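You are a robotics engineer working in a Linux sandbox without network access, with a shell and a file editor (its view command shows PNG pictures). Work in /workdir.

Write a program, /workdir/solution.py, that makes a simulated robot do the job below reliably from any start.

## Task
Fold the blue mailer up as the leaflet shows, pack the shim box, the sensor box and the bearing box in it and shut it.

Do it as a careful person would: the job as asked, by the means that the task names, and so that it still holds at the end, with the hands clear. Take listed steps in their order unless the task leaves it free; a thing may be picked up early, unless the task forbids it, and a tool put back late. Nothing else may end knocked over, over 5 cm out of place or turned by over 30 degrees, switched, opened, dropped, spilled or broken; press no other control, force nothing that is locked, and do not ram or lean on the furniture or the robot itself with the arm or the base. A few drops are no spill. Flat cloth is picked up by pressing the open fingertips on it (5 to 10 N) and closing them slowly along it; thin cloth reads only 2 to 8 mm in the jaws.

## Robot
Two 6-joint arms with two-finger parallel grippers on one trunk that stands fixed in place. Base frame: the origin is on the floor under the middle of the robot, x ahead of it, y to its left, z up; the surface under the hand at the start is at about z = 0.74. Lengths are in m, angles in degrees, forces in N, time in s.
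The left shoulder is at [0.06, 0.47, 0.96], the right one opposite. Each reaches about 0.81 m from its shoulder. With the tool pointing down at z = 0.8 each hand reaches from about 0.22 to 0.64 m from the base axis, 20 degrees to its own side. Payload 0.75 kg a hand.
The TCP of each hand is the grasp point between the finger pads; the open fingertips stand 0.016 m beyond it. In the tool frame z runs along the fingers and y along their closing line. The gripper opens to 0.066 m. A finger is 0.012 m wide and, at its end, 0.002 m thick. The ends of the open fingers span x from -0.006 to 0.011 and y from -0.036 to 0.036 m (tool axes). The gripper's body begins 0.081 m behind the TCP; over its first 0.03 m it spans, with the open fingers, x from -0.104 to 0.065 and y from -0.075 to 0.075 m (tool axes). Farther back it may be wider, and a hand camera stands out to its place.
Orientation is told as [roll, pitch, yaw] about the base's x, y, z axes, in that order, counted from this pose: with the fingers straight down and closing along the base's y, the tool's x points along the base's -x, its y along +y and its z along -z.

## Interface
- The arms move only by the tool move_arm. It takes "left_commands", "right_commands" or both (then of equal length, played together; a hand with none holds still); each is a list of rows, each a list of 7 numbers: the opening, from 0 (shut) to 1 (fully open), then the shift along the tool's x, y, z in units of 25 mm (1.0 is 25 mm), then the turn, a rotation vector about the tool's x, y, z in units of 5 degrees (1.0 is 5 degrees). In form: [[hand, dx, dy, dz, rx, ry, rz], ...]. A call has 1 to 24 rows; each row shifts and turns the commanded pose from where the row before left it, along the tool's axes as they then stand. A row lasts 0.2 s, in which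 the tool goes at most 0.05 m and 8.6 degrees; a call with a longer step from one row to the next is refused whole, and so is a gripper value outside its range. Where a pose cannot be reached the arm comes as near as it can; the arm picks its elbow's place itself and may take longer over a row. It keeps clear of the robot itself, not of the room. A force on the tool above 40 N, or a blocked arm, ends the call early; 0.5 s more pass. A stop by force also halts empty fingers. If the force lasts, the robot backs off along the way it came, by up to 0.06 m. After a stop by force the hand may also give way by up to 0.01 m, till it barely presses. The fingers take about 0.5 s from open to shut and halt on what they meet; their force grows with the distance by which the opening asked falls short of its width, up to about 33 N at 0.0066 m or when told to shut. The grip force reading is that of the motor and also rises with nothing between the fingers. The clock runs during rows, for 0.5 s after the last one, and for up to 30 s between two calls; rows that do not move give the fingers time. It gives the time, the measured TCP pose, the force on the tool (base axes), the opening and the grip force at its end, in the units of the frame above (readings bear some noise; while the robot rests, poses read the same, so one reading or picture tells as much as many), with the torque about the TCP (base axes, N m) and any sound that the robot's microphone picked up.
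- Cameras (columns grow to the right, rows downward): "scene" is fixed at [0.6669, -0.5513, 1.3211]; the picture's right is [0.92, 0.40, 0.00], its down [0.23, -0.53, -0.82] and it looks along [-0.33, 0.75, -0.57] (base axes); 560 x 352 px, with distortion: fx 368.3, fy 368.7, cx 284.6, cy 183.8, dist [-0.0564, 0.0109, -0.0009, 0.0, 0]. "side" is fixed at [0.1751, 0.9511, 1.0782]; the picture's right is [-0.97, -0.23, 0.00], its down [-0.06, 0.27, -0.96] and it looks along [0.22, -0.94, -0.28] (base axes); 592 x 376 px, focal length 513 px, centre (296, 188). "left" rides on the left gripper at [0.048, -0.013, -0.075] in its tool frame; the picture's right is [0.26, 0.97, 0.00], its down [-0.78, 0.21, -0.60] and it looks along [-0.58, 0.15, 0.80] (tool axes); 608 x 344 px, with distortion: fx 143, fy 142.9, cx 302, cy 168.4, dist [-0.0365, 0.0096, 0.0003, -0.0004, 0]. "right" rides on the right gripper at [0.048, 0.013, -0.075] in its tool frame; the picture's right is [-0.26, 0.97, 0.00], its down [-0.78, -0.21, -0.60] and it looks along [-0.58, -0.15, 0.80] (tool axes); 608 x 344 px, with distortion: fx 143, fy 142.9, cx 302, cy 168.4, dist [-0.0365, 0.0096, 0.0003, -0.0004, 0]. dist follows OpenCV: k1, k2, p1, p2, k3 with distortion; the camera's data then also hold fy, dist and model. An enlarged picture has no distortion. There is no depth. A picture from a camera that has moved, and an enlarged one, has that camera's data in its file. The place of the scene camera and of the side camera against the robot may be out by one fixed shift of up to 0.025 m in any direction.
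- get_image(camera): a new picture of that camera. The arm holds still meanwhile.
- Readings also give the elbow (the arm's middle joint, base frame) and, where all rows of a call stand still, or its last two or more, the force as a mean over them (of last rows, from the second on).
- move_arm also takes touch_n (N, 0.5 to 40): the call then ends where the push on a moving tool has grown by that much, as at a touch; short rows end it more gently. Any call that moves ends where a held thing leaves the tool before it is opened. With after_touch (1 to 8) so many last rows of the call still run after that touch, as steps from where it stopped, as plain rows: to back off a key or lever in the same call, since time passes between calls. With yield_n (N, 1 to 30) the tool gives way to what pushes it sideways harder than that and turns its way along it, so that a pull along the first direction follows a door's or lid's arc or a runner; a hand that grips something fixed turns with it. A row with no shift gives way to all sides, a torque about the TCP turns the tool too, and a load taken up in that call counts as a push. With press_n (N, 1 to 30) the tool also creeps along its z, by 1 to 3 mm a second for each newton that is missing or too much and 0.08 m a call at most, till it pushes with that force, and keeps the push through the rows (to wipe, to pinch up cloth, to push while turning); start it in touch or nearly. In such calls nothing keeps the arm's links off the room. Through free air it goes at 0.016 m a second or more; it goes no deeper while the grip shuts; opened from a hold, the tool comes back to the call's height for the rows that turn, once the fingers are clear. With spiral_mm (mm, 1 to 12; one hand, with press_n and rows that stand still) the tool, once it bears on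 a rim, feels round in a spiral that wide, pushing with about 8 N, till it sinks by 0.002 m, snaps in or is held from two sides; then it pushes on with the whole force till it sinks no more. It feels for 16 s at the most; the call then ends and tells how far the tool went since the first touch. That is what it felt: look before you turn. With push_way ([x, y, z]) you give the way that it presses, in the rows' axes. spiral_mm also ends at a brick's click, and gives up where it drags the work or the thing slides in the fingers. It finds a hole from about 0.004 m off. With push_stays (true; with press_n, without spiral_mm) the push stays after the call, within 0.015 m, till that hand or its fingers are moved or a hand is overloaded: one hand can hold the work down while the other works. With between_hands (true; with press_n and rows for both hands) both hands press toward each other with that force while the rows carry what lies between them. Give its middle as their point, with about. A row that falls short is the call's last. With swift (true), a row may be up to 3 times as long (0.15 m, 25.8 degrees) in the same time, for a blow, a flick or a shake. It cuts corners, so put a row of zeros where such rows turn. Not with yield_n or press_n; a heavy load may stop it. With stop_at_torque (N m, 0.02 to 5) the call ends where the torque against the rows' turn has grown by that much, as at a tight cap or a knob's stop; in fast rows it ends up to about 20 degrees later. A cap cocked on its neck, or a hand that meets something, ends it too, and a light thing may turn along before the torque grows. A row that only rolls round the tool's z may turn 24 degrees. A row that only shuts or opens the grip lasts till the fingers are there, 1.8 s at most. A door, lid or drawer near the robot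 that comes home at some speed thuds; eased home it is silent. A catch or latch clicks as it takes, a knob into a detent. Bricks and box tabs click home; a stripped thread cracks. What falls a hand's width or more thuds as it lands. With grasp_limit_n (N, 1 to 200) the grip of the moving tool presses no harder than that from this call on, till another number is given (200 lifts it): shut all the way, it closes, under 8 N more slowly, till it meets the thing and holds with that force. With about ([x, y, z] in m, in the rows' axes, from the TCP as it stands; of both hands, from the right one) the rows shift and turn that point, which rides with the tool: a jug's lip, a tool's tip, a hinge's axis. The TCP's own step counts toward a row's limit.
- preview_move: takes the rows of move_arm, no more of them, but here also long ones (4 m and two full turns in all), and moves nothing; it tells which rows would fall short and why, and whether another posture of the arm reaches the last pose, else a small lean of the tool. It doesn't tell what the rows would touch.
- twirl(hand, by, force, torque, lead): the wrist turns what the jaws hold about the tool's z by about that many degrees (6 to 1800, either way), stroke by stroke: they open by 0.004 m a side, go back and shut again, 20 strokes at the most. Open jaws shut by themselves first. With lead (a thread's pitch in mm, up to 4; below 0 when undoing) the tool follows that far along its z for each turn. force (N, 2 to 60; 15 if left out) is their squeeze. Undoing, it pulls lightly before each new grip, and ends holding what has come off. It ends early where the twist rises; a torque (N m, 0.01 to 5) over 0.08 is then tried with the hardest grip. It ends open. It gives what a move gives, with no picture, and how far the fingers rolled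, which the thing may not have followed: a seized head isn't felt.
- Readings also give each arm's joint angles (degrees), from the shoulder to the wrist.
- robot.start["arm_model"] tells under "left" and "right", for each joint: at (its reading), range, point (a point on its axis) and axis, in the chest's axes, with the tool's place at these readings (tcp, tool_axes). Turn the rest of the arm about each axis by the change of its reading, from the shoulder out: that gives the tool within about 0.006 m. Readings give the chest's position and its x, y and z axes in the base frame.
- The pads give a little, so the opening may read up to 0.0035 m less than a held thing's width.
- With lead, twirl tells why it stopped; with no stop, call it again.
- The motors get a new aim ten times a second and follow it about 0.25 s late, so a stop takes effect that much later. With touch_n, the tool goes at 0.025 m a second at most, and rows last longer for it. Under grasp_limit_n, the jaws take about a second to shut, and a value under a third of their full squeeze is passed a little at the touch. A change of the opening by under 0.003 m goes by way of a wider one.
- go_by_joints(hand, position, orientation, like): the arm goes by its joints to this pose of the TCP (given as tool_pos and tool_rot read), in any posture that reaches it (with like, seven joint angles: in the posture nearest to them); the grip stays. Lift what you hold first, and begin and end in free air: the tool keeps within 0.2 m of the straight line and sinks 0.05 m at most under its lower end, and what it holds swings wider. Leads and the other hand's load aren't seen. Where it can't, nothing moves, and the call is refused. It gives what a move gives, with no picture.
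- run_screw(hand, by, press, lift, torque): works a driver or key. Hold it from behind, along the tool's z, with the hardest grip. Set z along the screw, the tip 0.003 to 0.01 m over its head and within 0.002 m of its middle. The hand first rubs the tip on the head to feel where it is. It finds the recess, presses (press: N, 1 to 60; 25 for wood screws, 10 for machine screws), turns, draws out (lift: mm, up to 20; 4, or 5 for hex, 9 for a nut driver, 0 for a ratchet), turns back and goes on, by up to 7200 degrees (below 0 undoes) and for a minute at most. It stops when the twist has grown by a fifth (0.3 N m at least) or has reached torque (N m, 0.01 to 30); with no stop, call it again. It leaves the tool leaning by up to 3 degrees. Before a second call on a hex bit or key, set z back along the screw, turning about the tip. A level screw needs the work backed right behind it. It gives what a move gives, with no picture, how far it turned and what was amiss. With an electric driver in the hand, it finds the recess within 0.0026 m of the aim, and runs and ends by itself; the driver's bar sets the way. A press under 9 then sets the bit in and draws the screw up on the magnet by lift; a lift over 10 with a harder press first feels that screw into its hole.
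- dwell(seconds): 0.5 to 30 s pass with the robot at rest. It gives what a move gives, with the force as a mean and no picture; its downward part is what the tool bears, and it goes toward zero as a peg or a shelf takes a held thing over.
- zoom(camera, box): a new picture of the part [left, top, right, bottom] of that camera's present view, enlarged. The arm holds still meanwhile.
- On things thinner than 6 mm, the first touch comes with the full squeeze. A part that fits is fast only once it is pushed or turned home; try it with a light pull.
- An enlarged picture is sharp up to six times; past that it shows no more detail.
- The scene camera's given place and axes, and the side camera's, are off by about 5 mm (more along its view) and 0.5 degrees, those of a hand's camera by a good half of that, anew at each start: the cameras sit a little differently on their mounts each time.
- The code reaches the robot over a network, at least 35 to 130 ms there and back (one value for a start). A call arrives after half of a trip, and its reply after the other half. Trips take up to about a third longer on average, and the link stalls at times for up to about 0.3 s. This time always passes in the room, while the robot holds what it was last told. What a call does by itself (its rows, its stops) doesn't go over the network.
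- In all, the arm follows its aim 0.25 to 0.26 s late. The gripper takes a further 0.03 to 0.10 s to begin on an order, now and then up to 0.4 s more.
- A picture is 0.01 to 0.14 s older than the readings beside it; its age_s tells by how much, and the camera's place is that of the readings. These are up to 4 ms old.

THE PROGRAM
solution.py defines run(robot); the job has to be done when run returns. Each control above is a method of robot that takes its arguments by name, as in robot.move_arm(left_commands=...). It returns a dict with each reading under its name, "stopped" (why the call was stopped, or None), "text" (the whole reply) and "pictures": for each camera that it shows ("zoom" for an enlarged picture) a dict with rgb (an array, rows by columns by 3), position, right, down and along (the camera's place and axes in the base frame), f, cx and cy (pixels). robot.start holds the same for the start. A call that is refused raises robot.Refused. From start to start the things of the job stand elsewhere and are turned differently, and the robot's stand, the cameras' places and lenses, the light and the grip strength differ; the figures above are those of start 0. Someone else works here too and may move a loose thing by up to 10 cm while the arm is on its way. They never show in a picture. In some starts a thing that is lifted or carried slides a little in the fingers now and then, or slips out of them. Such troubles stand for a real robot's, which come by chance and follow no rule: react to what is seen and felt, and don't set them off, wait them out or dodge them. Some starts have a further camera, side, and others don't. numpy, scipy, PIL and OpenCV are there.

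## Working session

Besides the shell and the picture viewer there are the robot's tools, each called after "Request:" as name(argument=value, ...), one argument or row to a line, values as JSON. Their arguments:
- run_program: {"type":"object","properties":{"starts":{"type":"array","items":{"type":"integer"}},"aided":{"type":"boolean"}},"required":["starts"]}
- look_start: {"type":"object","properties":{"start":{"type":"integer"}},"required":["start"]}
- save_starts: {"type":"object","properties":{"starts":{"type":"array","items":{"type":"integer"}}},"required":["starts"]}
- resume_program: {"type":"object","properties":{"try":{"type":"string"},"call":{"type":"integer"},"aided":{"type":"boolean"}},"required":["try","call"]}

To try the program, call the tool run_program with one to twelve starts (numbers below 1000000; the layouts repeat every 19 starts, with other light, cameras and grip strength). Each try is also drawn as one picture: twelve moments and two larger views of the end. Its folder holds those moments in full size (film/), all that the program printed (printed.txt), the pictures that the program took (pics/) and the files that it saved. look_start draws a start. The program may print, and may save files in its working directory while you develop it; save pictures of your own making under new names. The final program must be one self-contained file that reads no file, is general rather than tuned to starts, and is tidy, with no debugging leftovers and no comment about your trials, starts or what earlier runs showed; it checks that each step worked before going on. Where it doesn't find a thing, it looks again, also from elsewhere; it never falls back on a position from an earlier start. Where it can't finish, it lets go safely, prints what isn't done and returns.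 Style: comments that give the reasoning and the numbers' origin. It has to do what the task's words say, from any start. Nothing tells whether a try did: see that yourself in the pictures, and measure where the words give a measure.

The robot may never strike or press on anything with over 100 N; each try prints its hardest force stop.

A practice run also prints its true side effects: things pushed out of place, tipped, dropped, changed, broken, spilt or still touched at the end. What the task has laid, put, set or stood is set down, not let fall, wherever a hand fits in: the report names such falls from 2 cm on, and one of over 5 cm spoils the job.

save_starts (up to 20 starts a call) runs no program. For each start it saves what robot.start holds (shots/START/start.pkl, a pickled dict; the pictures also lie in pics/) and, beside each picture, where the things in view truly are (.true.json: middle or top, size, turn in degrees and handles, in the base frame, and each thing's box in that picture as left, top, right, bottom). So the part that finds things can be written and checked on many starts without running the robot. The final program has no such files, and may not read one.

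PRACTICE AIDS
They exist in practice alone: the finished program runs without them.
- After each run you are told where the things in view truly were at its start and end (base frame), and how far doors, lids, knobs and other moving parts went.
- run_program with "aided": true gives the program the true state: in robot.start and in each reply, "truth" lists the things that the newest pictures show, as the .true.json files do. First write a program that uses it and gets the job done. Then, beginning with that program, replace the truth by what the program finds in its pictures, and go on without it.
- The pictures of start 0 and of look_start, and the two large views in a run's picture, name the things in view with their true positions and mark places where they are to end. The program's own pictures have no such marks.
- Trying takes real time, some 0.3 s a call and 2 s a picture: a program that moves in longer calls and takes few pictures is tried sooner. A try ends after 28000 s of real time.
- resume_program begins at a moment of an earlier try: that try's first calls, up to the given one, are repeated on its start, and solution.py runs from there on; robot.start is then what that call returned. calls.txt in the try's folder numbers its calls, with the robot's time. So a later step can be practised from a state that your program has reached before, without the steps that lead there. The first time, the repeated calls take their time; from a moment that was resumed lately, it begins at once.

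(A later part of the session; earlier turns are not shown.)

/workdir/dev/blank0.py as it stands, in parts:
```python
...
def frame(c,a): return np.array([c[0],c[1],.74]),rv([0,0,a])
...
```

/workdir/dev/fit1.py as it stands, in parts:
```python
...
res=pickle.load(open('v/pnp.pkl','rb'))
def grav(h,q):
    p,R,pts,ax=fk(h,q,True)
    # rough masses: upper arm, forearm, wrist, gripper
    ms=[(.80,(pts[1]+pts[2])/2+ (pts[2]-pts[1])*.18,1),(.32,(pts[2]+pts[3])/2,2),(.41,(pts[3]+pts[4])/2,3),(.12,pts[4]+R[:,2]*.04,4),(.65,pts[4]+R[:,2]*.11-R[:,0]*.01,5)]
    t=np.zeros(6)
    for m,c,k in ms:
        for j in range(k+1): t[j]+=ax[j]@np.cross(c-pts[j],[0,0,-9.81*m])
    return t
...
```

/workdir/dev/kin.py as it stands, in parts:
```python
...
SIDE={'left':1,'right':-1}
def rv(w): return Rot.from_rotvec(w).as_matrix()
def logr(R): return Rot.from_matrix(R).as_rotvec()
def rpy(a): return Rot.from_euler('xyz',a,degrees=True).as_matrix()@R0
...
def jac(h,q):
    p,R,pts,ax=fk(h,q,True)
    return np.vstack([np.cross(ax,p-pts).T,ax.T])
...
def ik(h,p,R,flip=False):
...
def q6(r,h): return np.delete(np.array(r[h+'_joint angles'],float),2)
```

```bash
cd /workdir; cat > dev/fit4.py <<'EOF'
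exec(open('dev/fit1.py').read().split("for s,(F,out) in res.items():")[0])
def near(h,p,R,q): return min((ik(h,p,R,f) for f in (0,1)),key=lambda a:abs((a-q+180)%360-180).sum())
for s in (3,14):
  L=pickle.load(open(f'runs/004_start{s}/log.pkl','rb'))
  for h in SIDE:
    E=[];S=[];T=[];G=[]; prev=None
    for e in L:
        if e['kind']!='move': continue
        r=e['r']; q=near(h,np.array(r[h+'_tool_pos']),rpy(r[h+'_tool_rot']),q6(r,h)); p,R=e['cmd'][h]; qc=near(h,p,R,q)
        if prev is not None and np.linalg.norm(prev[0]-p)>.02:
            d=(prev[0]-p); d*=.005/np.linalg.norm(d); k=.005/np.linalg.norm(prev[0]-p)
            qb=near(h,p+d,R@rv(logr(R.T@prev[1])*k),qc)
            E.append(qc-q); S.append((qc-qb)/k); T.append(jac(h,q).T@np.r_[r[h+'_wrist_force'],r[h+'_wrist_torque']]); G.append(grav(h,q))
        prev=(p,R)
    E,S,T,G=map(np.array,(E,S,T,G))
    for j in range(6):
        A=np.c_[np.ones(len(E)),np.tanh(S[:,j]/2),G[:,j]]
        c,*_=np.linalg.lstsq(A,E[:,j],rcond=None); B=np.c_[np.ones(len(E)),E[:,j],G[:,j]]; k,*_=np.linalg.lstsq(B,T[:,j],rcond=None)
        print(s,h[0],j,'bias,fric,grav',c,'res %.2f'%np.std(A@c-E[:,j]),'| tau=',k,'res %.2f'%np.std(B@k-T[:,j]),'g %.2f %.2f'%(G[:,j].mean(),G[:,j].std()))
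EOF
python3 dev/fit4.py
```

```text
3 l 0 bias,fric,grav [0.11 0.07 0.  ] res 0.10 | tau= [-0.1   0.86  0.  ] res 0.67 g 0.00 0.00
3 l 1 bias,fric,grav [ 1.04  0.86 -0.22] res 0.39 | tau= [ 0.67 -0.22  0.01] res 0.41 g 7.36 1.30
3 l 2 bias,fric,grav [ 0.16  0.44 -0.05] res 0.29 | tau= [-1.99 -3.05  0.69] res 1.40 g 3.21 0.34
3 l 3 bias,fric,grav [ 0.64  0.38 -0.23] res 0.38 | tau= [-0.03  0.09  0.55] res 0.21 g -0.17 0.13
3 l 4 bias,fric,grav [-0.08  0.2  -0.43] res 0.20 | tau= [ 0.34 -1.12 -2.24] res 1.60 g 0.05 0.16
3 l 5 bias,fric,grav [ -0.13   0.24 -13.88] res 0.34 | tau= [-0.    0.   -0.75] res 0.04 g 0.01 0.02
3 r 0 bias,fric,grav [0.05 0.   0.  ] res 0.16 | tau= [ 0.28 -0.5   0.  ] res 0.64 g 0.00 0.00
3 r 1 bias,fric,grav [ 0.13  0.7  -0.06] res 0.44 | tau= [-1.21 -0.46  0.23] res 0.75 g 7.85 1.28
3 r 2 bias,fric,grav [ 0.94  0.45 -0.32] res 0.28 | tau= [ 3.49 -4.34 -1.25] res 1.36 g 3.37 0.23
3 r 3 bias,fric,grav [-0.04  0.15 -0.12] res 0.33 | tau= [0.02 0.05 0.47] res 0.19 g -0.12 0.20
3 r 4 bias,fric,grav [0.08 0.28 0.19] res 0.20 | tau= [ 0.83 -0.68 -2.34] res 1.78 g 0.11 0.16
3 r 5 bias,fric,grav [0.19 0.13 0.34] res 0.33 | tau= [ 0.02 -0.   -1.18] res 0.04 g 0.01 0.02
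14 l 0 bias,fric,grav [0.09 0.   0.  ] res 0.14 | tau= [-0.07  0.1   0.  ] res 0.78 g 0.00 0.00
14 l 1 bias,fric,grav [ 0.47  0.79 -0.14] res 0.34 | tau= [-0.25 -0.28  0.14] res 0.55 g 7.33 1.29
14 l 2 bias,fric,grav [ 0.66  0.49 -0.2 ] res 0.18 | tau= [ 0.85 -4.27 -0.2 ] res 1.05 g 3.21 0.35
14 l 3 bias,fric,grav [ 0.53  0.35 -0.38] res 0.31 | tau= [0.   0.12 0.82] res 0.18 g -0.17 0.13
14 l 4 bias,fric,grav [-0.02  0.24 -0.13] res 0.22 | tau= [ 0.37  1.03 -0.54] res 1.78 g 0.05 0.16
14 l 5 bias,fric,grav [-0.13  0.33  0.12] res 0.29 | tau= [-0.    0.03 -0.7 ] res 0.05 g 0.01 0.02
14 r 0 bias,fric,grav [ 0.02 -0.01  0.  ] res 0.12 | tau= [ 0.24 -0.87  0.  ] res 0.73 g 0.00 0.00
14 r 1 bias,fric,grav [ 0.62  0.8  -0.15] res 0.45 | tau= [-1.34 -0.42  0.23] res 0.75 g 7.89 1.29
14 r 2 bias,fric,grav [-0.17  0.43  0.08] res 0.27 | tau= [-2.65 -4.18  0.91] res 1.66 g 3.38 0.23
14 r 3 bias,fric,grav [ 0.    0.27 -0.39] res 0.27 | tau= [-0.02  0.03  0.43] res 0.21 g -0.12 0.20
14 r 4 bias,fric,grav [-0.14  0.33  0.4 ] res 0.21 | tau= [ 0.97 -1.74 -3.46] res 1.80 g 0.11 0.16
14 r 5 bias,fric,grav [ 0.04  0.18 -1.56] res 0.26 | tau= [ 0.02  0.02 -1.52] res 0.04 g 0.01 0.02
```

```bash
cd /workdir; mkdir -p src; cat > src/a_geom.py <<'EOF'
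import cv2
import numpy as np
from scipy.ndimage import map_coordinates
from scipy.optimize import least_squares

# All lengths are in mm and all angles in degrees; the robot's metres are converted on the way in.
SIDE = {"left": 1, "right": -1}
TABLE = 740.0
X, Y, Z = np.eye(3)


class GiveUp(Exception):
    """A step did not work and cannot be put right."""


# ---------------------------------------------------------------- geometry

def vec(*values):
    return np.array(values, float)


def unit(v):
    return np.asarray(v, float) / np.linalg.norm(v)


def sind(a):
    return np.sin(np.radians(a))


def cosd(a):
    return np.cos(np.radians(a))


def wrap(a):
    return (a + 180) % 360 - 180


def rot(w):
    """Rotation matrix of a rotation vector."""
    return cv2.Rodrigues(np.radians(np.asarray(w, float)))[0]


def rotvec(R):
    return np.degrees(cv2.Rodrigues(np.ascontiguousarray(R[:3, :3]))[0].ravel())


def pose(R=np.eye(3), p=(0, 0, 0)):
    T = np.eye(4)
    T[:3, :3], T[:3, 3] = R, p
    return T


def inv(T):
    return pose(T[:3, :3].T, -T[:3, :3].T @ T[:3, 3])


def at(T, points):
    return np.asarray(points, float) @ T[:3, :3].T + T[:3, 3]


def nudge(x):
    """Small pose from a shift and a rotation vector."""
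    return pose(rot(x[3:6]), x[:3])


def apart(A, B):
    """Shift and rotation vector that lead from pose A to pose B, in A's axes."""
    D = inv(A) @ B
    return np.r_[D[:3, 3], rotvec(D)]


def turn_about(point, w):
    R = rot(w)
    return pose(R, point - R @ point)


def blend(A, B, t):
    return pose(A[:3, :3] @ rot(t * apart(A, B)[3:]), A[:3, 3] + t * (B[:3, 3] - A[:3, 3]))


def on_table(x, y, yaw):
    return pose(rot(yaw * Z), (x, y, TABLE))


def heading(T):
    return np.degrees(np.arctan2(T[1, 0], T[0, 0]))


# ---------------------------------------------------------------- arm kinematics

DOWN = np.diag([-1.0, 1, -1])           # the tool's axes at roll = pitch = yaw = 0
# From robot.start["arm_model"] with all joints turned back to zero: the arm then stands
# straight up, with a 59.5 mm crank at the elbow.
CRANK, UPPER, FORE, HAND = 59.5, 300.0, 300.0, 199.7
LIMITS = np.array([[-175, 175], [-104, 70], [2, 178], [-175, 175], [-105, 126], [-175, 175]])


def shoulder(h):
    return vec(60, 470 * SIDE[h], 960)


def links(h, q):
    """Elbow, wrist and tool pose at the six joint angles q."""
    s = -SIDE[h]
    R = rot(s * q[0] * Z) @ rot(q[1] * Y)
    elbow = shoulder(h) + R @ (CRANK, 0, UPPER)
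    R = R @ rot(q[2] * Y)
    wrist = elbow + FORE * R[:, 2]
    R = R @ rot(s * q[3] * Z) @ rot(q[4] * Y) @ rot(s * q[5] * Z)
    return elbow, wrist, pose(R, wrist + HAND * R[:, 2])


def forward(h, q):
    return links(h, q)[2]


def inverse(h, T):
    """Joint angles for a tool pose, elbow up and wrist bent down; at full stretch if it is too far."""
    s, R = -SIDE[h], T[:3, :3]
    w = T[:3, 3] - HAND * R[:, 2] - shoulder(h)
    upper, crank = np.hypot(CRANK, UPPER), np.arctan2(CRANK, UPPER)
    bend = np.arccos(np.clip((w @ w - upper ** 2 - FORE ** 2) / (2 * upper * FORE), -1, 1))
    rise = np.arctan2(FORE * np.sin(bend), upper + FORE * np.cos(bend))
    q1, q2, q3 = np.degrees([np.arctan2(w[1], w[0]),
                             np.arctan2(np.hypot(w[0], w[1]), w[2]) - rise - crank, bend + crank])
    M = (rot(q1 * Z) @ rot((q2 + q3) * Y)).T @ R
    q4, q5, q6 = np.degrees([np.arctan2(M[1, 2], M[0, 2]), np.arccos(np.clip(M[2, 2], -1, 1)),
                             np.arctan2(M[2, 1], -M[2, 0])])
    return vec(s * q1, q2, q3, s * q4, q5, s * q6)


def slack(h, T):
    """Degrees to the nearest joint limit, to a straight elbow or to a straight wrist."""
    q = inverse(h, T)
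    return min((q - LIMITS[:, 0]).min(), (LIMITS[:, 1] - q).min(), q[2] - 15, q[4] - 8)


def tilted(toward, tilt, yaw):
    """Tool axes: pointing down with this yaw, then swung by tilt so that the fingers point
    toward that compass direction."""
    return rot(tilt * vec(sind(toward), -cosd(toward), 0)) @ rot(yaw * Z) @ DOWN


def tip(finger=0, gap=0.0):
    """Middle of a fingertip's edge in the tool frame: finger is +1 or -1 along y, 0 for shut jaws."""
    return vec(3.3, finger * gap / 2, 16)


def placed(R, point, part=tip()):
    """The tool pose with axes R that brings this part of the tool to the point."""
    return pose(R, np.asarray(point, float) - R @ part)

EOF
cat > src/b_camera.py <<'EOF'

# ---------------------------------------------------------------- cameras

def mount(h):
    """The hand camera's nominal pose in the tool frame (mean of the camera data against the tool pose)."""
    along = unit((-0.577, 0.1528 * SIDE[h], 0.8024))
    right = unit(np.cross(along, Z) * 1.0)
    right *= np.sign(right[1])
    return pose(np.array([right, np.cross(along, right), along]).T, (48, -12.7 * SIDE[h], -74.5))


class View:
    """A picture with its lens and the camera's pose T (x right, y down, z along the view)."""

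    def __init__(self, picture):
        self.rgb = np.asarray(picture["rgb"])
        self.f = vec(picture["f"], picture.get("fy", picture["f"]))
        self.centre = vec(picture["cx"], picture["cy"])
        self.dist = np.asarray(picture.get("dist", np.zeros(5)), float)
        axes = np.array([picture["right"], picture["down"], picture["along"]], float).T
        self.T = pose(rot(rotvec(axes)), 1000 * np.asarray(picture["position"], float))
        self.size = vec(*self.rgb.shape[1::-1])

    def project(self, points, T=None):
        d = at(inv(self.T if T is None else T), points)
        x, y = [d[..., k] / np.maximum(d[..., 2], 1) for k in (0, 1)]
        k1, k2, p1, p2, k3 = self.dist
        r = np.minimum(x * x + y * y, 9)
        k = 1 + r * (k1 + r * (k2 + r * k3))
        bent = np.stack([x * k + 2 * p1 * x * y + p2 * (r + 2 * x * x),
                         y * k + p1 * (r + 2 * y * y) + 2 * p2 * x * y], -1)
        return self.centre + self.f * bent

    def within(self, px, margin=3):
        return ((px > margin) & (px < self.size - 1 - margin)).all(-1)

    def sample(self, px):
        """Red, green and blue at these pixels."""
        return [map_coordinates(self.rgb[..., c], [px[..., 1], px[..., 0]], np.float32, order=1, mode="nearest")
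                for c in range(3)]

    def across(self, points, tangents, outward, T=None):
        """Pixels of points on edges, with the edges' outward normals in the picture."""
        px = self.project(points, T)
        d = self.project(points + 0.1 * tangents, T) - px
        n = np.c_[-d[:, 1], d[:, 0]] / (np.linalg.norm(d, axis=1)[:, None] + 1e-12)
        out = self.project(points + 0.1 * outward, T) - px
        return px, n * np.sign((out * n).sum(1))[:, None]

    def from_above(self, grid):
        """The colours that the picture shows at a grid of points; black where they are out of view."""
        px = self.project(grid).astype(np.float32)
        return cv2.remap(self.rgb, px[..., 0], px[..., 1], cv2.INTER_LINEAR).astype(np.float32)


def steepest(level, allowed, steps, reach, least):
    """Offset of the strongest rise along each profile, to a fraction of a pixel, and whether there is one."""
    rise = np.zeros_like(level)
    rise[:, 2:-2] = level[:, 4:] - level[:, :-4]
    score = np.where(allowed, rise, 0) * np.exp(-0.8 * (steps / reach) ** 2)
    rows = np.arange(len(level))[:, None]
    best = np.clip(score.argmax(1), 4, len(steps) - 5)[:, None]
    near = best + np.arange(-3, 4)
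    weight = np.maximum(rise[rows, near] - 0.4 * rise[rows, best], 0)
    return (weight * steps[near]).sum(1) / (weight.sum(1) + 1e-9), score[rows, best][:, 0] > least


def refine(errors, x, spread, scale, rounds=4):
    """Robust Gauss-Newton fit of x (prior: zero, give or take spread); returns x and its information."""
    for _ in range(rounds):
        r = errors(x)
        J = np.array([(errors(x + 1e-3 * e) - r) / 1e-3 for e in np.eye(len(x))]).T
        weight = (1 + (r / scale) ** 2) ** -1.5 / (2 * scale) ** 2
        info = J.T @ (J * weight[:, None]) + np.diag(spread ** -2.0)
        x = x - np.linalg.solve(info, J.T @ (weight * r) + x / spread ** 2)
    return x, info


# Corners of the +y fingertip when shut, triangulated from hand pictures at several openings:
# the two ends of the chisel edge, the outer corner, and points up the outer and the far inner edge.
FINGER = np.array([[8, 0.1, 16], [-1.4, 0, 15.7], [8.1, 2.4, 16], [15.7, 17.1, -20], [-14.1, 3.5, -20]])


def finger_edges(gap):
    rows = [np.array([FINGER[a] + t * (FINGER[b] - FINGER[a]) + Y * gap / 2, unit(FINGER[b] - FINGER[a]), out])
            * (1, side, 1)
            for side in (1, -1)
            for a, b, count, out in ((0, 1, 4, (0, -1, 1)), (2, 3, 10, (1, 1, 1)), (1, 4, 10, (-1, -1, 1)))
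            for t in (np.arange(count) + 0.7) / (count + 0.4)]
    return np.array(rows).transpose(1, 0, 2)


def find_mount(h, views, gap):
    """The camera's true pose in the tool frame, from the outline of the open black fingers."""
    points, tangents, outward = finger_edges(gap)
    x = np.zeros(6)
    for reach in (10, 6, 3, 2):
        found = []
        for view in views:
            px, n = view.across(points, tangents, outward, mount(h) @ nudge(x))
            steps = np.arange(-reach - 3, reach + 3.1, 0.5)
            level = np.max(view.sample(px[:, None] + steps[:, None] * n[:, None]), axis=0)
            allowed = np.zeros(level.shape, bool)
            allowed[:, 6:-6] = (level[:, :-12] < 0.6 * level[:, 12:]) & (level[:, 12:] > 80)
            offset, ok = steepest(level, allowed, steps, 2 * reach, 15)
            found.append((points[ok], (px + offset[:, None] * n)[ok], n[ok]))
        P, seen, n = map(np.concatenate, zip(*found))
        x, _ = refine(lambda x: ((views[0].project(P, mount(h) @ nudge(x)) - seen) * n).sum(1),
                      x, vec(3, 3, 5, 0.2, 0.2, 0.2), max(0.4, reach / 4))
    return mount(h) @ nudge(x)

EOF
cat > src/c_blank.py <<'EOF'

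# ---------------------------------------------------------------- the flat blank

# The mailer's frame: origin on the table under the middle of its floor, x toward the lid, y to the
# left. Its left half's outline was measured in a rectified, enlarged picture.
CARD = 3.0
HALF_OUTLINE = [
    (-129.5, 10.5), (-129.5, 90), (-127, 90), (-125.5, 117), (-111.5, 142.5), (-64.5, 142.5), (-60, 138),
    (-58, 138), (-58, 167), (-53.7, 167), (-51, 245), (51, 245), (53.7, 167), (58, 167), (58, 138), (60, 138),
    (64.5, 142.5), (111.5, 142.5), (125.5, 117), (127, 90), (129.5, 90), (129.5, 82.5), (131.5, 82.5),
    (132.7, 90), (137.6, 104), (148.8, 120), (163, 134), (178.5, 146.2), (210.5, 146.2), (232, 82.5),
    (239.3, 82.5), (239.3, 77.7), (283.5, 77.7), (292, 76), (299, 71.3), (303.8, 64), (305.5, 55.7)]
OUTLINE = np.array(HALF_OUTLINE + [(x, -y) for x, y in HALF_OUTLINE[::-1]])


def outline_samples():
    """Points every 4 mm on the outline's longer edges (not on the tabs), with outward normals."""
    rows = []
    for a, b in zip(OUTLINE, OUTLINE[1:]):
        length, t = np.linalg.norm(b - a), unit(b - a)
        for s in np.arange(3, length - 2.9, 4):
            x, y = a + s * t
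            if not (abs(y) > 244 and 17 < abs(x) < 43):
                rows.append([(x, y, 0), (-t[1], t[0], 0)])
    return np.array(rows).transpose(1, 0, 2)


RIM, RIM_OUT = outline_samples()


def blueness(r, b):
    """About +0.3 on the card and -0.3 on the table top, in any of the lights."""
    return (b - r) / (b + r + 20)


def table_grid(step, x=(50, 800), y=(-620, 620), z=TABLE):
    xs, ys = np.meshgrid(np.arange(*x, step), np.arange(*y, step))
    return np.dstack([xs, ys, np.full(xs.shape, z)])


def spot_blank(view):
    """Rough pose of the flat blank: the outline's best match in the picture seen from above.
    Blue counts for a pose inside the outline and against it outside, table colour the other way
    round, and whatever hides the table (the dark arms) not at all."""
    step, half = 4, 85
    grid = table_grid(step, (-250, 950), (-750, 750))
    top = view.from_above(grid)
    blue = blueness(top[..., 0], top[..., 2])
    evidence = np.float32(blue > 0.15) - np.float32(blue < -0.15)
    best = (-np.inf, None)
    for yaw in np.arange(-180, 180, 3.0):
        inside = np.zeros((2 * half + 1,) * 2, np.uint8)
        cv2.fillPoly(inside, [np.int32(np.round(OUTLINE @ rot(yaw * Z)[:2, :2].T / step) + half)], 1)
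        template = 2.0 * inside - cv2.dilate(inside, np.ones((11, 11), np.uint8))
        _, score, _, (i, j) = cv2.minMaxLoc(cv2.matchTemplate(evidence, np.float32(template), cv2.TM_CCORR))
        if score > best[0]:
            best = (score, on_table(*grid[j + half, i + half, :2], yaw))
    return best[1], best[0] / np.abs(template).sum()


def fit_blank(view, T, reaches=(22, 16, 12, 8, 5, 3, 3), spread=(20, 3.5)):
    """The camera's pose in the flat blank's frame, starting from T, with its information matrix."""
    x = np.zeros(6)
    for reach in reaches:
        now = T @ nudge(x)
        # Where the cut edge faces the camera, its foot borders on the table; elsewhere its top does.
        points = RIM + np.outer(((now[:3, 3] - RIM) * RIM_OUT).sum(1) < 0, CARD * Z)
        px, n = view.across(points, np.cross(RIM_OUT, Z), RIM_OUT, now)
        steps = np.arange(-reach - 4, reach + 4.1, 0.5)
        r, _, b = view.sample(px[:, None] + steps[:, None] * n[:, None])
        blue, allowed = blueness(r, b), np.zeros(r.shape, bool)
        allowed[:, 8:-8] = (blue[:, :-16] > 0.1) & (blue[:, 15:-1] < -0.08) & (blue[:, 12:-4] < -0.05) \
            & (r[:, 12:-4] > 60)
        offset, ok = steepest(r, allowed, steps, reach, 15)
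        ok &= view.within(px)
        if ok.sum() < 30:
            return None
        P, seen, n = points[ok], (px + offset[:, None] * n)[ok], n[ok]

        def errors(x):
            return ((view.project(P, T @ nudge(x)) - seen) * n).sum(1)
        x, info = refine(errors, x, np.repeat(np.float64(spread), 3), max(0.5, reach / 4))
    return (T @ nudge(x), info) if np.median(np.abs(errors(x))) < 0.4 else None

EOF
cat > src/d_rig.py <<'EOF'

# ---------------------------------------------------------------- the arms

# Fitted to where the joints come to rest: each stops short of its command by FRICTION, against
# its last movement, and the shoulder hangs lower than commanded by SAG per metre of outreach.
FRICTION = vec(0.05, 0.85, 0.45, 0.35, 0.25, 0.25)
SAG = 1.1
FULL_GAP = 66.0


class Arm:
    """One arm: what it was told, what it reads and where it truly is."""

    def __init__(self, h, reading):
        self.h = h
        self.error = np.zeros(12)       # joint offsets, shift of the arm's foot, shift of the tool
        self.mount = mount(h)
        self.update(reading)
        self.restart()

    def update(self, reading):
        roll, pitch, yaw = reading[self.h + "_tool_rot"]
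        self.read = pose(rot(yaw * Z) @ rot(pitch * Y) @ rot(roll * X) @ DOWN,
                         1000 * np.array(reading[self.h + "_tool_pos"]))
        self.q = inverse(self.h, self.read)
        self.gap = 1000 * reading[self.h + "_finger_gap"]
        self.force = np.array(reading[self.h + "_wrist_force"])

    def restart(self):
        """At the start and after a stop, the robot's command is the pose that it reads."""
        self.command, self.aim, self.aim_gap = self.read, self.T, min(self.gap, FULL_GAP)
        self.q_aim, self.drag = self.q, np.zeros(6)

    def true(self, q, error=None):
        e = self.error if error is None else error
        return pose(p=e[6:9]) @ forward(self.h, q + e[:6]) @ pose(p=e[9:])

    def joints(self, T):
        """The readings at which the tool truly has the pose T."""
        e = self.error
        return inverse(self.h, pose(p=-e[6:9]) @ T @ pose(p=-e[9:])) - e[:6]

    @property
    def T(self):
        return self.true(self.q)

    def sag(self, q):
        outreach = np.linalg.norm((links(self.h, q)[1] - shoulder(self.h))[:2])
        return -SAG * outreach / 1000 * np.eye(6)[1]

    def from_here(self):
        """Plan on from where the tool is, not from where it was meant to be; this ends any push."""
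        self.aim, self.q_aim = self.T, self.q
        self.drag = np.clip((inverse(self.h, self.command) - self.q - self.sag(self.q)) / FRICTION, -1, 1)

    def row(self, T, gap):
        """The row of move_arm that aims the tool at T, leading each joint by its friction."""
        q = self.joints(T)
        self.drag = np.clip(self.drag + (q - self.q_aim) / 0.1, -1, 1)
        step = apart(self.command, forward(self.h, q + self.sag(q) + FRICTION * self.drag))
        step /= max(1, np.linalg.norm(step[:3]) / 49, np.linalg.norm(step[3:]) / 8.5)
        self.command = self.command @ nudge(step)
        self.aim, self.q_aim, self.aim_gap = T, q, gap
        return [float(np.clip(gap / FULL_GAP, 0, 1))] + (step / vec(25, 25, 25, 5, 5, 5)).tolist()


class Rig:
    """Both arms and the cameras, in the true base frame."""

    def __init__(self, robot):
        self.robot = robot
        self.arms = {h: Arm(h, robot.start) for h in SIDE}
        self.scene_fix = np.eye(4)
        self.heard = ""

    def __getitem__(self, h):
        return self.arms[h]

    def take(self, reading):
        for arm in self.arms.values():
            arm.update(reading)
        self.heard += reading["text"]
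        return reading

    def move(self, ways, speed=120.0, spin=35.0):
        """Lead the hands through their waypoints together. ways maps a hand to a list of poses or
        (pose, gap) pairs; lists are of equal length. Speeds are per second; a row lasts 0.2 s."""
        ways = {h: [w if isinstance(w, tuple) else (w, None) for w in way] for h, way in ways.items()}
        rows = {h: [] for h in ways}
        for legs in zip(*ways.values()):
            starts = [(self[h].aim, self[h].aim_gap) for h in ways]
            steps = [apart(A, B) for (A, _), (B, _) in zip(starts, legs)]
            count = int(np.ceil(max(max(np.linalg.norm(s[:3]) / speed, np.linalg.norm(s[3:]) / spin, 0.1)
                                    for s in steps) / 0.2))
            for h, (A, gap_a), (B, gap_b) in zip(ways, starts, legs):
                for t in np.arange(1, count + 1) / count:
                    gap = gap_a if gap_b is None else gap_a + t * (gap_b - gap_a)
                    rows[h].append(self[h].row(blend(A, B, t), gap))
        for i in range(0, len(rows[h]), 24):
            reading = self.take(self.robot.move_arm(**{h + "_commands": rows[h][i:i + 24] for h in ways}))
            if reading["stopped"]:
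                for h in ways:
                    self[h].restart()
                raise GiveUp("a move was stopped: %s" % reading["stopped"])

    def settle(self, *hands, within=1.0):
        """In free air: correct what friction has left between the tools and their aims."""
        for _ in range(2):
            aims = {h: self[h].aim for h in hands if np.linalg.norm(apart(self[h].T, self[h].aim)[:3]) > within}
            if not aims:
                return
            for h in aims:
                self[h].from_here()
            self.move({h: [T, T] for h, T in aims.items()})

    def look(self, camera, box=None):
        """A picture, with the camera's pose as well as it is known."""
        if box is None:
            view = View(self.robot.get_image(camera=camera)["pictures"][camera])
        else:
            view = View(self.robot.zoom(camera=camera, box=[int(b) for b in box])["pictures"]["zoom"])
        if camera in SIDE:
            view.T = self[camera].T @ self[camera].mount
        elif camera == "scene":
            view.T = self.scene_fix @ view.T
        return view


def parked(h):
    """Beside the work, high enough to pass over anything on the table."""
    return placed(tilted(0, 0, -40 * SIDE[h]), (310, 340 * SIDE[h], 960))


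def calibrate(rig, blank):
    """Each hand looks at the flat blank from several poses. One fit then gives the blank's pose and
    the errors of both arms, so that the fingertips are known against the card to about 1 mm."""
    sights = []
    for h, s in SIDE.items():
        arm, views, qs = rig[h], [], []
        # x and y of the fingertips from the blank's middle, their height, and the tool's lean and yaw
        for x, y, z, toward, tilt, yaw in (
                (40, 150, 110, -60, 5, -30), (50, 60, 120, -10, 30, 20), (130, 60, 110, -60, 25, -30),
                (60, -20, 90, -90, 40, -80), (30, 60, 100, -150, 25, -130), (50, 170, 90, -120, 10, -170)):
            point = blank[:3, 3] + (x, s * y, z)
            point[0], point[1] = max(point[0], 320), s * max(s * point[1], y - 40)
            rig.move({h: [placed(tilted(s * toward, tilt, s * yaw), point)]}, 200, 40)
            views.append(rig.look(h))
            qs.append(arm.q)
        rig.move({h: [parked(h)]}, 200, 40)
        arm.mount = find_mount(h, views, arm.gap)
        for view, q in zip(views, qs):
            fit = fit_blank(view, inv(blank) @ arm.true(q) @ arm.mount)
            if fit:
                # 0.5 mm and 0.1 degrees of play in the joints come on top of the picture's own error
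                spread = np.linalg.inv(fit[1]) + np.diag(np.repeat([0.5, 0.1], 3) ** 2)
                sights.append((h, q, fit[0], np.linalg.cholesky(np.linalg.inv(spread)).T))
        if sum(sight[0] == h for sight in sights) < 4:
            raise GiveUp("the %s hand's camera cannot make out the blank" % h)
    spread = np.r_[np.tile([1, 1, 1, 2, 2, 5, 2, 2, 2, 0.7, 0.7, 0.7], 2), 30, 30, 5]

    def errors(x):
        place = blank @ pose(rot(x[26] * Z), (x[24], x[25], 0))
        return np.concatenate([x / spread] + [
            weight @ apart(seen, inv(place) @ rig[h].true(q, x[:12] if h == "left" else x[12:24]) @ rig[h].mount)
            for h, q, seen, weight in sights])
    x = least_squares(errors, least_squares(errors, np.zeros(27)).x, loss="soft_l1", f_scale=1.5).x
    rig["left"].error, rig["right"].error = x[:12], x[12:24]
    for arm in rig.arms.values():
        arm.from_here()
    return blank @ pose(rot(x[26] * Z), (x[24], x[25], 0))

EOF
cat > dev/harness.py <<'EOF'

# ================= development only =================
import pickle, os, sys, time
np.set_printoptions(precision=1,suppress=True,linewidth=200)
class Spy:
    def __init__(s,robot,n=0):
        s.robot=robot; s.start=robot.start; s.Refused=robot.Refused; s.n=n; s.log=[]; s.last=robot.start; s.rig=None; s.tag=''
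    def __getattr__(s,name):
        f=getattr(s.robot,name)
        def call(**k):
            r=f(**k); s.n+=1
            if 'clock' in r: s.last=r
            elif 'truth' in r: s.last=dict(s.last,truth=r['truth'])
            e=dict(n=s.n,name=name,k=k,r=dict(r),tag=s.tag)
            if s.rig: e['arms']={h:dict(a.__dict__) for h,a in s.rig.arms.items()}; e['scene_fix']=s.rig.scene_fix
            s.log.append(e)
            for line in r.get('text','').split('\n'):
                if 'clock' in r and not line.startswith(('left','right','chest','clock')): say('   [%d] TEXT'%s.n,line[:300])
            return r
        return call
_out=None
def say(*a):
    global _out
    if _out is None: _out=open('out.txt','w')
    print(*a,file=_out,flush=True)
SHORT={'front wall':'F','back wall':'B','lid':'lid','tuck flap':'tuck'}
for _s in ('left','right'):
    for _k,_v in (('front ear','fe'),('back ear','be'),('outer wall','out'),('wall top','top'),('inner wall','in'),('lid wing','wing')): SHORT[_s+' '+_k]=_s[0].upper()+_v
def truth(rig,only=None):
    tr={t['name']:t for t in rig.robot.last.get('truth',[])}; o=[]
    if 'blue mailer' in tr: m=tr['blue mailer']; o.append('M(%d,%d,%d y%d t%s)'%(*(1000*np.array(m['centre'])-[0,0,741]),wrap(m['yaw']+90),m['tilt']))
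    for k,v in SHORT.items():
        t=tr.get('blue mailer '+k)
        if t and (only is None and abs(t['now'])>0.6 or only and v in only.split()): o.append('%s=%d'%(v,round(t['now'])))
    return ' '.join(o)
def snap(rig,centre,cam='scene',w=200,name=''):
    P=View(rig.robot.start0[cam]); px=P.project(np.array(centre,float)); d=at(inv(P.T),centre)[2]; r=P.f[0]*w/d
    b=np.clip([px[0]-r,px[1]-.63*r,px[0]+r,px[1]+.63*r],0,np.r_[P.size,P.size])
    t=rig.robot.tag; rig.robot.tag='snap '+name; v=rig.look(cam,b); rig.robot.tag=t; return v
def checkpoint(name,rig,**state):
    d={k:v for k,v in rig.__dict__.items() if k!='robot'}
    pickle.dump(dict(n=rig.robot.n,arms={h:a.__dict__ for h,a in rig.arms.items()},rig={k:v for k,v in d.items() if k!='arms'},state=state,start0=rig.robot.start0),open('ck_%s.pkl'%name,'wb'))
    say('CHECKPOINT',name,'call',rig.robot.n,'t=%.0f'%rig.robot.last.get('clock',0))
def begin(robot,ck=None):
    spy=Spy(robot)
    if ck is None:
        rig=Rig(spy); spy.start0={k:v for k,v in robot.start['pictures'].items()}; state={}
    else:
        c=pickle.load(open(ck,'rb')); rig=Rig.__new__(Rig); rig.__dict__.update(c['rig']); rig.robot=spy; rig.arms={}
        for h,d in c['arms'].items(): a=Arm.__new__(Arm); a.__dict__.update(d); rig.arms[h]=a
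        spy.n=c['n']; spy.start0=c['start0']; state=c['state']
    spy.rig=rig
    return rig,state
def run(robot):
    rig,state=begin(robot,CK)
    try: experiment(rig,**state)
    except Exception:
        import traceback; say(traceback.format_exc()[-1200:])
    pickle.dump(rig.robot.log,open('log.pkl','wb'))
EOF
cat > build.sh <<'EOF'
#!/bin/bash
# usage: build.sh dev/experiment.py [checkpoint path]
cd /workdir; cat src/*.py dev/harness.py $1 > solution.py
if [ -n "$2" ]; then echo "CK='/workdir/$2'" >> solution.py; python3 -c "import pickle;print('resume at call',pickle.load(open('$2','rb'))['n'])"; else echo "CK=None" >> solution.py; fi
cat src/*.py > dev/lib.py; python3 -m py_compile solution.py
EOF
chmod +x build.sh
cat > dev/x1.py <<'EOF'
def experiment(rig):
    rig.move({h:[parked(h)] for h in SIDE},200,40)
    v=rig.look('scene'); blank,score=spot_blank(v); say(blank[:2,3],heading(blank),score,truth(rig))
    blank=calibrate(rig,blank); say(blank[:2,3],heading(blank))
    for h in SIDE: say(h,rig[h].error,apart(mount(h),rig[h].mount))
    checkpoint('cal',rig,blank=blank)
    # stiffness: right hand presses on the floor of the blank
    h='right'; a=rig[h]; R=tilted(70,25,70); P=at(blank,(0,-40,CARD))
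    rig.move({h:[(placed(R,P+20*Z),0)]}); say('free',at(a.T,tip())-P,a.force); rig.settle(h); say('settled',at(a.T,tip())-P,a.force)
    for d in ((0,0,10),(0,0,3),(0,0,0),(0,0,-3),(0,0,-6),(0,0,-10),(0,0,-15),(0,0,-20)):
        rig.move({h:[placed(R,P+d)]*3}); say(d,at(a.T,tip())-P,a.force)
    rig.move({h:[placed(R,P-12*Z)]})
    checkpoint('held',rig,blank=blank)
    # lift the left inner wall's edge
    h='left'; a=rig[h]; B=blank[:3,:3]; R=B@tilted(-90,45,0); part=tip(1,66)
    def to(y,z): return placed(R,at(blank,(0,y,z)),part)
    def rep(t): say(t,at(inv(blank)@a.T,part),a.force,'hold',at(inv(blank)@rig['right'].T,tip()),rig['right'].force,truth(rig))
    rig.move({h:[to(258,40),to(258,12)]}); rig.settle(h); rep('above'); snap(rig,at(blank,(0,180,40)),'side')
    for y,z in ((258,2),(258,-4),(250,-4),(245,-4),(241,-4),(237,-4),(233,-2),(231,4),(229,10),(225,20),(215,30)):
        rig.move({h:[to(y,z)]*2},30); rep((y,z))
        if y in (237,225): snap(rig,at(blank,(0,230,20)),'side',80)
EOF
./build.sh dev/x1.py; python3 - <<'EOF'
import sys; sys.path.insert(0,'dev')
from lib import *
import pickle,json,glob,time
print(mount('left').round(3))
for s in range(19):
    st=pickle.load(open(f'shots/{s}/start.pkl','rb')); m=json.load(open(f'shots/{s}/pics/000_scene.true.json'))['things']; m=[t for t in m if t['name']=='blue mailer']
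    t=time.time(); b,sc=spot_blank(View(st['pictures']['scene']))
    print(s,(b[:2,3]-1000*np.array(m[0]['centre'][:2])).round() if m else b[:2,3],heading(b)-(m[0]['yaw']+90 if m else 0),round(sc,2),round(time.time()-t,1),end=' | ')
EOF
```

```text
[[  0.256  -0.776  -0.577  48.   ]
 [  0.967   0.205   0.153 -12.7  ]
 [ -0.     -0.597   0.802 -74.5  ]
 [  0.      0.      0.      1.   ]]
0 [-24.  11.] 0.0 0.88 0.3 | 1 [0. 2.] 0.9999999999999964 0.84 0.3 | 2 [-24.   7.] 0.0 0.79 0.3 | 3 [ 0. 19.] -0.9999999999999982 0.87 0.3 | 4 [12. 10.] 0.0 0.78 0.3 | 5 [1. 0.] 0.0 0.88 0.3 | 6 [-2. 28.] 1.0 0.85 0.3 | 7 [-14.  16.] 0.9999999999999991 0.81 0.3 | 8 [-1. 25.] 0.9999999999999991 0.46 0.3 | 9 [27.  3.] 0.0 0.66 0.3 | 10 [4. 1.] 8.881784197001252e-16 0.83 0.3 | 11 [-2. -4.] -4.440892098500626e-16 0.59 0.3 | 12 [  0. -10.] -1.0 0.76 0.3 | 13 [-1. 25.] 1.000000000000007 0.87 0.3 | 14 [-8.  1.] 0.0 0.85 0.3 | 15 [ -1. -15.] -4.440892098500626e-16 0.63 0.3 | 16 [-16.  10.] 0.9999999999999996 0.8 0.3 | 17 [-7. 34.] -0.9999999999999964 0.68 0.3 | 18 [ 20. -14.] 2.0000000000000018 0.85 0.3 | 
```

```bash
cd /workdir; python3 - <<'EOF'
s=open('src/c_blank.py').read()
a=s.index('def spot_blank'); b=s.index('def fit_blank')
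s=s[:a]+'''def spot_blank(view, near=None):
    """Rough pose of the flat blank and the share of it that agrees: the outline's best match in the
    picture seen from above. Blue counts for a pose inside the outline and against it outside, table
    colour the other way round, and whatever hides the table (the dark arms) not at all."""
    step, half = 4, 85
    if near is None:
        grid, yaws = table_grid(step, (-250, 950), (-750, 750)), np.arange(-180, 180, 3.0)
    else:
        grid = table_grid(step, near[0, 3] + vec(-400, 400), near[1, 3] + vec(-400, 400))
        yaws = heading(near) + np.arange(-10, 11, 2.0)
    top = view.from_above(grid)
    blue = blueness(top[..., 0], top[..., 2])
    evidence = np.float32(blue > 0.15) - np.float32(blue < -0.15)
    best = (None, -np.inf)
    for yaw in yaws:
        inside = np.zeros((2 * half + 1,) * 2, np.uint8)
        cv2.fillPoly(inside, [np.int32(np.round(OUTLINE @ rot(yaw * Z)[:2, :2].T / step) + half)], 1)
        template = np.float32(2.0 * inside - cv2.dilate(inside, np.ones((11, 11), np.uint8)))
        _, score, _, (i, j) = cv2.minMaxLoc(cv2.matchTemplate(evidence, template, cv2.TM_CCORR))
        if score / np.abs(template).sum() > best[1]:
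            best = (on_table(*grid[j + half, i + half, :2], yaw), score / np.abs(template).sum())
    return best


'''+s[b:]
s=s.replace("reaches=(22, 16, 12, 8, 5, 3, 3)","reaches=(16, 12, 8, 5, 3, 3)")
open('src/c_blank.py','w').write(s)
s=open('src/b_camera.py').read()
s=s.replace("""        px = self.project(grid).astype(np.float32)
""","""        px = self.project(grid).astype(np.float32)
        px[at(inv(self.T), grid)[..., 2] < 20] = -9
""").replace("unit(np.cross(along, Z) * 1.0)","unit(np.cross(along, Z))")
open('src/b_camera.py','w').write(s)
s=open('src/d_rig.py').read()
s=s.replace("fit = fit_blank(view, inv(blank) @ arm.true(q) @ arm.mount)","view.T = arm.true(q) @ arm.mount\n            fit = fit_blank(view, inv(spot_blank(view, blank)[0]) @ view.T)")
open('src/d_rig.py','w').write(s)
EOF
./build.sh dev/x1.py; cat > dev/show.py <<'EOF'
import sys,glob,pickle,cv2,numpy as np,os
# show.py [run dir] [cols] [width] [first] [last] : montage of the snaps of a run
d=sys.argv[1] if len(sys.argv)>1 and sys.argv[1]!='-' else sorted(glob.glob('runs/*'))[-1]
cols=int(sys.argv[2]) if len(sys.argv)>2 else 3; W=int(sys.argv[3]) if len(sys.argv)>3 else 520
L=pickle.load(open(d+'/log.pkl','rb')); ims=[]
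for e in L:
    if e['tag'].startswith('snap') and e['r'].get('pictures'):
        im=list(e['r']['pictures'].values())[0]['rgb'][...,::-1]
        im=cv2.resize(((im/255.)**.75*255).astype(np.uint8),(W,int(W*.63)),interpolation=cv2.INTER_AREA)
        cv2.putText(im,'%d %s'%(e['n'],e['tag'][5:]),(4,18),0,.55,(0,0,0),3); cv2.putText(im,'%d %s'%(e['n'],e['tag'][5:]),(4,18),0,.55,(0,255,255),1); ims.append(im)
if len(sys.argv)>4: ims=ims[int(sys.argv[4]):int(sys.argv[5]) if len(sys.argv)>5 else None]
if os.path.exists('v/a.png'): os.remove('v/a.png')
n=len(ims)
while len(ims)%cols: ims.append(ims[0]*0)
if n: cv2.imwrite('v/a.png',np.vstack([np.hstack(ims[i:i+cols]) for i in range(0,len(ims),cols)]))
print(d,n,'snaps')
EOF
cat > out.sh <<'EOF'
#!/bin/bash
cd /workdir; d=$(ls -d runs/* | tail -1); cat $d/out.txt; python3 dev/show.py $d ${@:-3}; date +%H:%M
EOF
chmod +x out.sh
```

```text
(no output)
```

Request:
run_program(
  starts=[3],
  aided=true,
)

```text
start 3: the program ran to its end; ended at 68 s after 57 calls; force stops 0; side effects: spares box is still touched; spares box left inner is still touched; picture: runs/007_start3/film.png
truly, at the start (base frame, m): blue mailer middle [0.298, 0.039, 0.741], turned -104.0 degrees; shim box middle [0.271, 0.462, 0.748], turned -147.0 degrees; blue mailer inside top [0.301, 0.038, 0.743], turned -104.0 degrees; sensor box middle [0.504, 0.224, 0.748], turned -7.0 degrees; bearing box middle [0.38, -0.288, 0.748], turned 25.0 degrees; blue mailer right back ear middle [0.358, -0.095, 0.741], turned to 0.0 degrees (shut 90.0, open 0.0); blue mailer back wall middle [0.388, 0.016, 0.741], turned to -0.0 degrees (shut 90.0, open 0.0); blue mailer right outer wall middle [0.266, -0.087, 0.741], turned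 to -0.0 degrees (shut 90.0, open 0.0); blue mailer right wall top middle [0.256, -0.126, 0.741], turned to 0.0 degrees (shut 90.0, open 0.0); blue mailer right lid wing middle [0.449, -0.112, 0.741], turned to 0.0 degrees (shut 90.0, open 0.0); blue mailer lid middle [0.476, -0.006, 0.741], turned to -0.0 degrees (shut 90.0, open 0.0); blue mailer left inner wall middle [0.349, 0.242, 0.741], turned to 0.0 degrees (shut 90.0, open 0.0); blue mailer right inner wall middle [0.246, -0.164, 0.741], turned to 0.0 degrees (shut 90.0, open 0.0); blue mailer right front ear middle [0.18, -0.05, 0.741], turned to -0.0 degrees (shut 90.0, open 0.0); blue mailer left wall top middle [0.339, 0.204, 0.741], turned to 0.0 degrees (shut 90.0, open 0.0); blue mailer front wall middle [0.208, 0.062, 0.741], turned to -0.0 degrees (shut 90.0, open 0.0)
truly, at the end (base frame, m): blue mailer middle [0.298, 0.026, 0.741], turned -104.0 degrees; shim box middle [0.271, 0.462, 0.748], turned -147.0 degrees; blue mailer inside top [0.302, 0.025, 0.743], turned -104.0 degrees; sensor box middle [0.504, 0.224, 0.748], turned -7.0 degrees; bearing box middle [0.38, -0.288, 0.748], turned 25.0 degrees; blue mailer left inner wall middle [0.348, 0.226, 0.758], turned to 9.6 degrees (shut 90.0, open 0.0); blue mailer left wall top middle [0.339, 0.19, 0.745], turned to 9.7 degrees (shut 90.0, open 0.0); blue mailer front wall middle [0.208, 0.048, 0.742], turned to 0.2 degrees (shut 90.0, open 0.0); blue mailer back wall middle [0.389, 0.003, 0.741], turned to 0.0 degrees (shut 90.0, open 0.0); blue mailer right outer wall middle [0.267, -0.101, 0.742], turned to 0.1 degrees (shut 90.0, open 0.0); blue mailer left outer wall middle [0.33, 0.152, 0.743], turned to 2.0 degrees (shut 90.0, open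 0.0); blue mailer right front ear middle [0.182, -0.064, 0.742], turned to 0.0 degrees (shut 90.0, open 0.0); blue mailer right back ear middle [0.359, -0.108, 0.742], turned to 0.0 degrees (shut 90.0, open 0.0); blue mailer right wall top middle [0.257, -0.139, 0.742], turned to -0.0 degrees (shut 90.0, open 0.0); blue mailer left back ear middle [0.415, 0.115, 0.741], turned to 0.0 degrees (shut 90.0, open 0.0); blue mailer left front ear middle [0.237, 0.159, 0.742], turned to 0.0 degrees (shut 90.0, open 0.0)
truly, parts that move: blue mailer right back ear turns from 90 (shut) to 0 (open) degrees: 0 at the start, 0 to 0 on the way, 0 at the end; blue mailer back wall turns from 90 (shut) to 0 (open) degrees: -0 at the start, -0 to 0.1 on the way, 0 at the end; blue mailer right outer wall turns from 90 (shut) to 0 (open) degrees: -0 at the start, -0 to 0.1 on the way, 0.1 at the end; blue mailer right wall top turns from 90 (shut) to 0 (open) degrees: 0 at the start, 0 to 0 on the way, -0 at the end; blue mailer right lid wing turns from 90 (shut) to 0 (open) degrees: 0 at the start, 0 to 0 on the way, 0 at the end; blue mailer lid turns from 90 (shut) to 0 (open) degrees: -0 at the start, -0 to -0 on the way, 0 at the end; blue mailer left inner wall turns from 90 (shut) to 0 (open) degrees: 0 at the start, 0 to 9.6 on the way, 9.6 at the end; blue mailer right inner wall turns from 90 (shut) to 0 (open) degrees: 0 at the start, 0 to 0 on the way, 0 at the end
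```

```bash
cd /workdir; ./out.sh
```

```text
[298.  58.] -14.999999999999998 0.85169756 M(298,39,0 y-14 t0)
[295.  40.] -13.737757442977053
left [-0.9 -0.1 -0.   1.9  1.9 -2.   0.3  1.6 -0.  -0.2 -0.2  0.1] [ 1.2  1.8 -5.3  0.   0.1 -0.2]
right [ 0.3  0.  -0.1  0.7 -0.4  5.9 -0.2 -1.5 -0.2 -0.4  0.5  0. ] [-0.5  0.5  3.7 -0.   0.   0.2]
CHECKPOINT cal call 28 t=34
free [ 0.9 -1.  24. ] [-3.2 -6.8  2.9]
settled [-0.   0.2 22.3] [-3.1 -6.1  3.2]
(0, 0, 10) [-0.3  0.5 12.8] [-3.6 -6.9  2.5]
(0, 0, 3) [-0.1  0.7  5.7] [-3.6 -6.1  2.5]
(0, 0, 0) [-0.1  0.7  2.6] [-3.4 -6.   3.3]
(0, 0, -3) [0.9 2.5 2.3] [-4.3 -8.   7.2]
(0, 0, -6) [1.6 3.6 2.2] [-4.6 -7.4  9.4]
(0, 0, -10) [2.7 5.8 2. ] [-5.2 -9.9 16.1]
(0, 0, -15) [4.6 9.4 2. ] [ -5.2 -11.   22.1]
(0, 0, -20) [ 5.7 11.9  2.2] [ -6.3 -13.1  24.3]
CHECKPOINT held call 40 t=51
above [  0.8 258.2  12.1] [-4.3  0.2  2.5] hold [  1.8 -31.7   5.3] [3.1 5.3 1.6] M(302,46,0 y-14 t0)
(258, 2) [  2.7 257.5   3.4] [-4.2  1.1  4. ] hold [  1.7 -31.9   5.3] [2.2 5.2 0.9] M(302,46,0 y-14 t0)
(258, -4) [  2.9 258.1   1.3] [-9.8  6.3 17.8] hold [  1.9 -32.2   5. ] [3.3 5.2 1. ] M(301,46,0 y-14 t0)
(250, -4) [  3.2 257.8   1.1] [-2.7 10.4 17. ] hold [  1.9 -32.3   5. ] [2.4 3.7 1.5] M(301,46,0 y-14 t0)
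(245, -4) [  3.3 257.4   1.4] [-2.7 13.9 18.3] hold [  1.9 -32.4   4.9] [1.8 4.3 0.8] M(301,46,0 y-14 t0)
(241, -4) [  3.4 257.1   1.5] [-3.7 15.4 18.4] hold [  1.9 -32.5   4.9] [2.4 4.  1.8] M(301,46,0 y-14 t0)
(237, -4) [  4.6 256.1   1.7] [-5.1 15.3 17.6] hold [  1.8 -32.7   5. ] [1.8 4.2 1.6] M(301,46,0 y-14 t0)
(233, -2) [  5.6 248.6   2.3] [-0.5 11.   1.8] hold [  1.7 -33.4   5.1] [1.6 1.  4.3] M(301,43,0 y-14 t0)
(231, 4) [  4.8 246.8   5.1] [ 5.2  5.9 -7. ] hold [  1.8 -34.1   5.3] [0.2 0.7 4.6] M(301,42,0 y-14 t0)
(229, 10) [  5.5 243.6  11. ] [ 4.9  6.7 -5.6] hold [  2.  -34.3   5.3] [ 1.2 -0.6  5.1] M(301,39,0 y-14 t0) Ltop=3 Lin=3
(225, 20) [  6.4 238.8  21.4] [ 6.2  5.  -5.7] hold [  2.4 -34.7   5.3] [1.5 0.1 4. ] M(300,36,0 y-14 t0) Ltop=7 Lin=8
(215, 30) [  5.  226.   32.1] [ 7.2  1.6 -5.3] hold [  2.5 -34.9   5.3] [ 1.2  1.5 -0.1] M(298,26,0 y-14 t0) Lout=2 Ltop=10 Lin=10
runs/007_start3 3 snaps
05:05
```

```bash
cd /workdir
cat > dev/x2.py <<'EOF'
def experiment(rig,blank):
    B=blank[:3,:3]
    R=B@tilted(80,30,80); P=at(blank,(0,-40,CARD))
    rig.move({'right':[(placed(R,P+20*Z),0),placed(R,P+8*Z)]}); rig.settle('right'); rig.move({'right':[placed(R,P-2*Z)]},30)
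    h='left'; a=rig[h]; R=B@tilted(-90,40,0); part=tip(1,66)
    def rep(t,only=None): say(t,at(inv(blank)@a.T,part),truth(rig,only))
    def to(x,y,z): return placed(R,at(blank,(x,y,z)),part)
    def arc(x,y0,r,a0,a1): return [to(x,y0+r*cosd(t)+2*sind(t),1.5+r*sind(t)-2*cosd(t)) for t in np.linspace(a0,a1,int(abs(a1-a0)/10)+2)]
    rig.move({h:[to(88,152,40),to(88,152,10)]}); rig.settle(h)
    rig.move({h:[to(88,150,3),to(88,143,2),to(88,140,4),to(88,138,10),to(88,134,16)]},20); rep('ear')
    snap(rig,at(blank,(60,120,30)),'side',120)
    last=25
    for ang in (45,70,90,110,130,150):
        rig.move({h:arc(88,90,42,last,ang)},60); rep('ear to %d'%ang,'Lbe')
        last=max(15,ang-70); rig.move({h:arc(88,90,42,ang,last)},60); rep('  free','Lbe')
        if ang in (90,130):
            for t in (3,10): rig.take(rig.robot.dwell(seconds=t)); rep('  +%ds'%t,'Lbe')
    snap(rig,at(blank,(60,120,30)),'side',120)
    rig.move({h:[to(88,170,90),to(0,256,60),to(0,256,10)]}); rig.settle(h)
    rig.move({h:[to(0,253,3),to(0,245,2),to(0,242,4),to(0,240,10),to(0,234,20),to(0,225,30)]},20); rep('side')
    rig.move({h:[to(0,200,32),to(0,165,28)]},40); rep('side')
    snap(rig,at(blank,(0,120,30)),'side',150)
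    last=25
    for ang in (60,90,110,130):
        rig.move({h:arc(0,93,62,last,ang)},60); rep('side to %d'%ang)
        last=max(15,ang-70); rig.move({h:arc(0,93,62,ang,last)},60); rep('  free')
    snap(rig,at(blank,(0,120,30)),'side',150)
    for t in (10,30): rig.take(rig.robot.dwell(seconds=t)); rep('  +%ds'%t)
EOF
./build.sh dev/x2.py runs/007_start3/ck_cal.pkl
```

```text
resume at call 28
```

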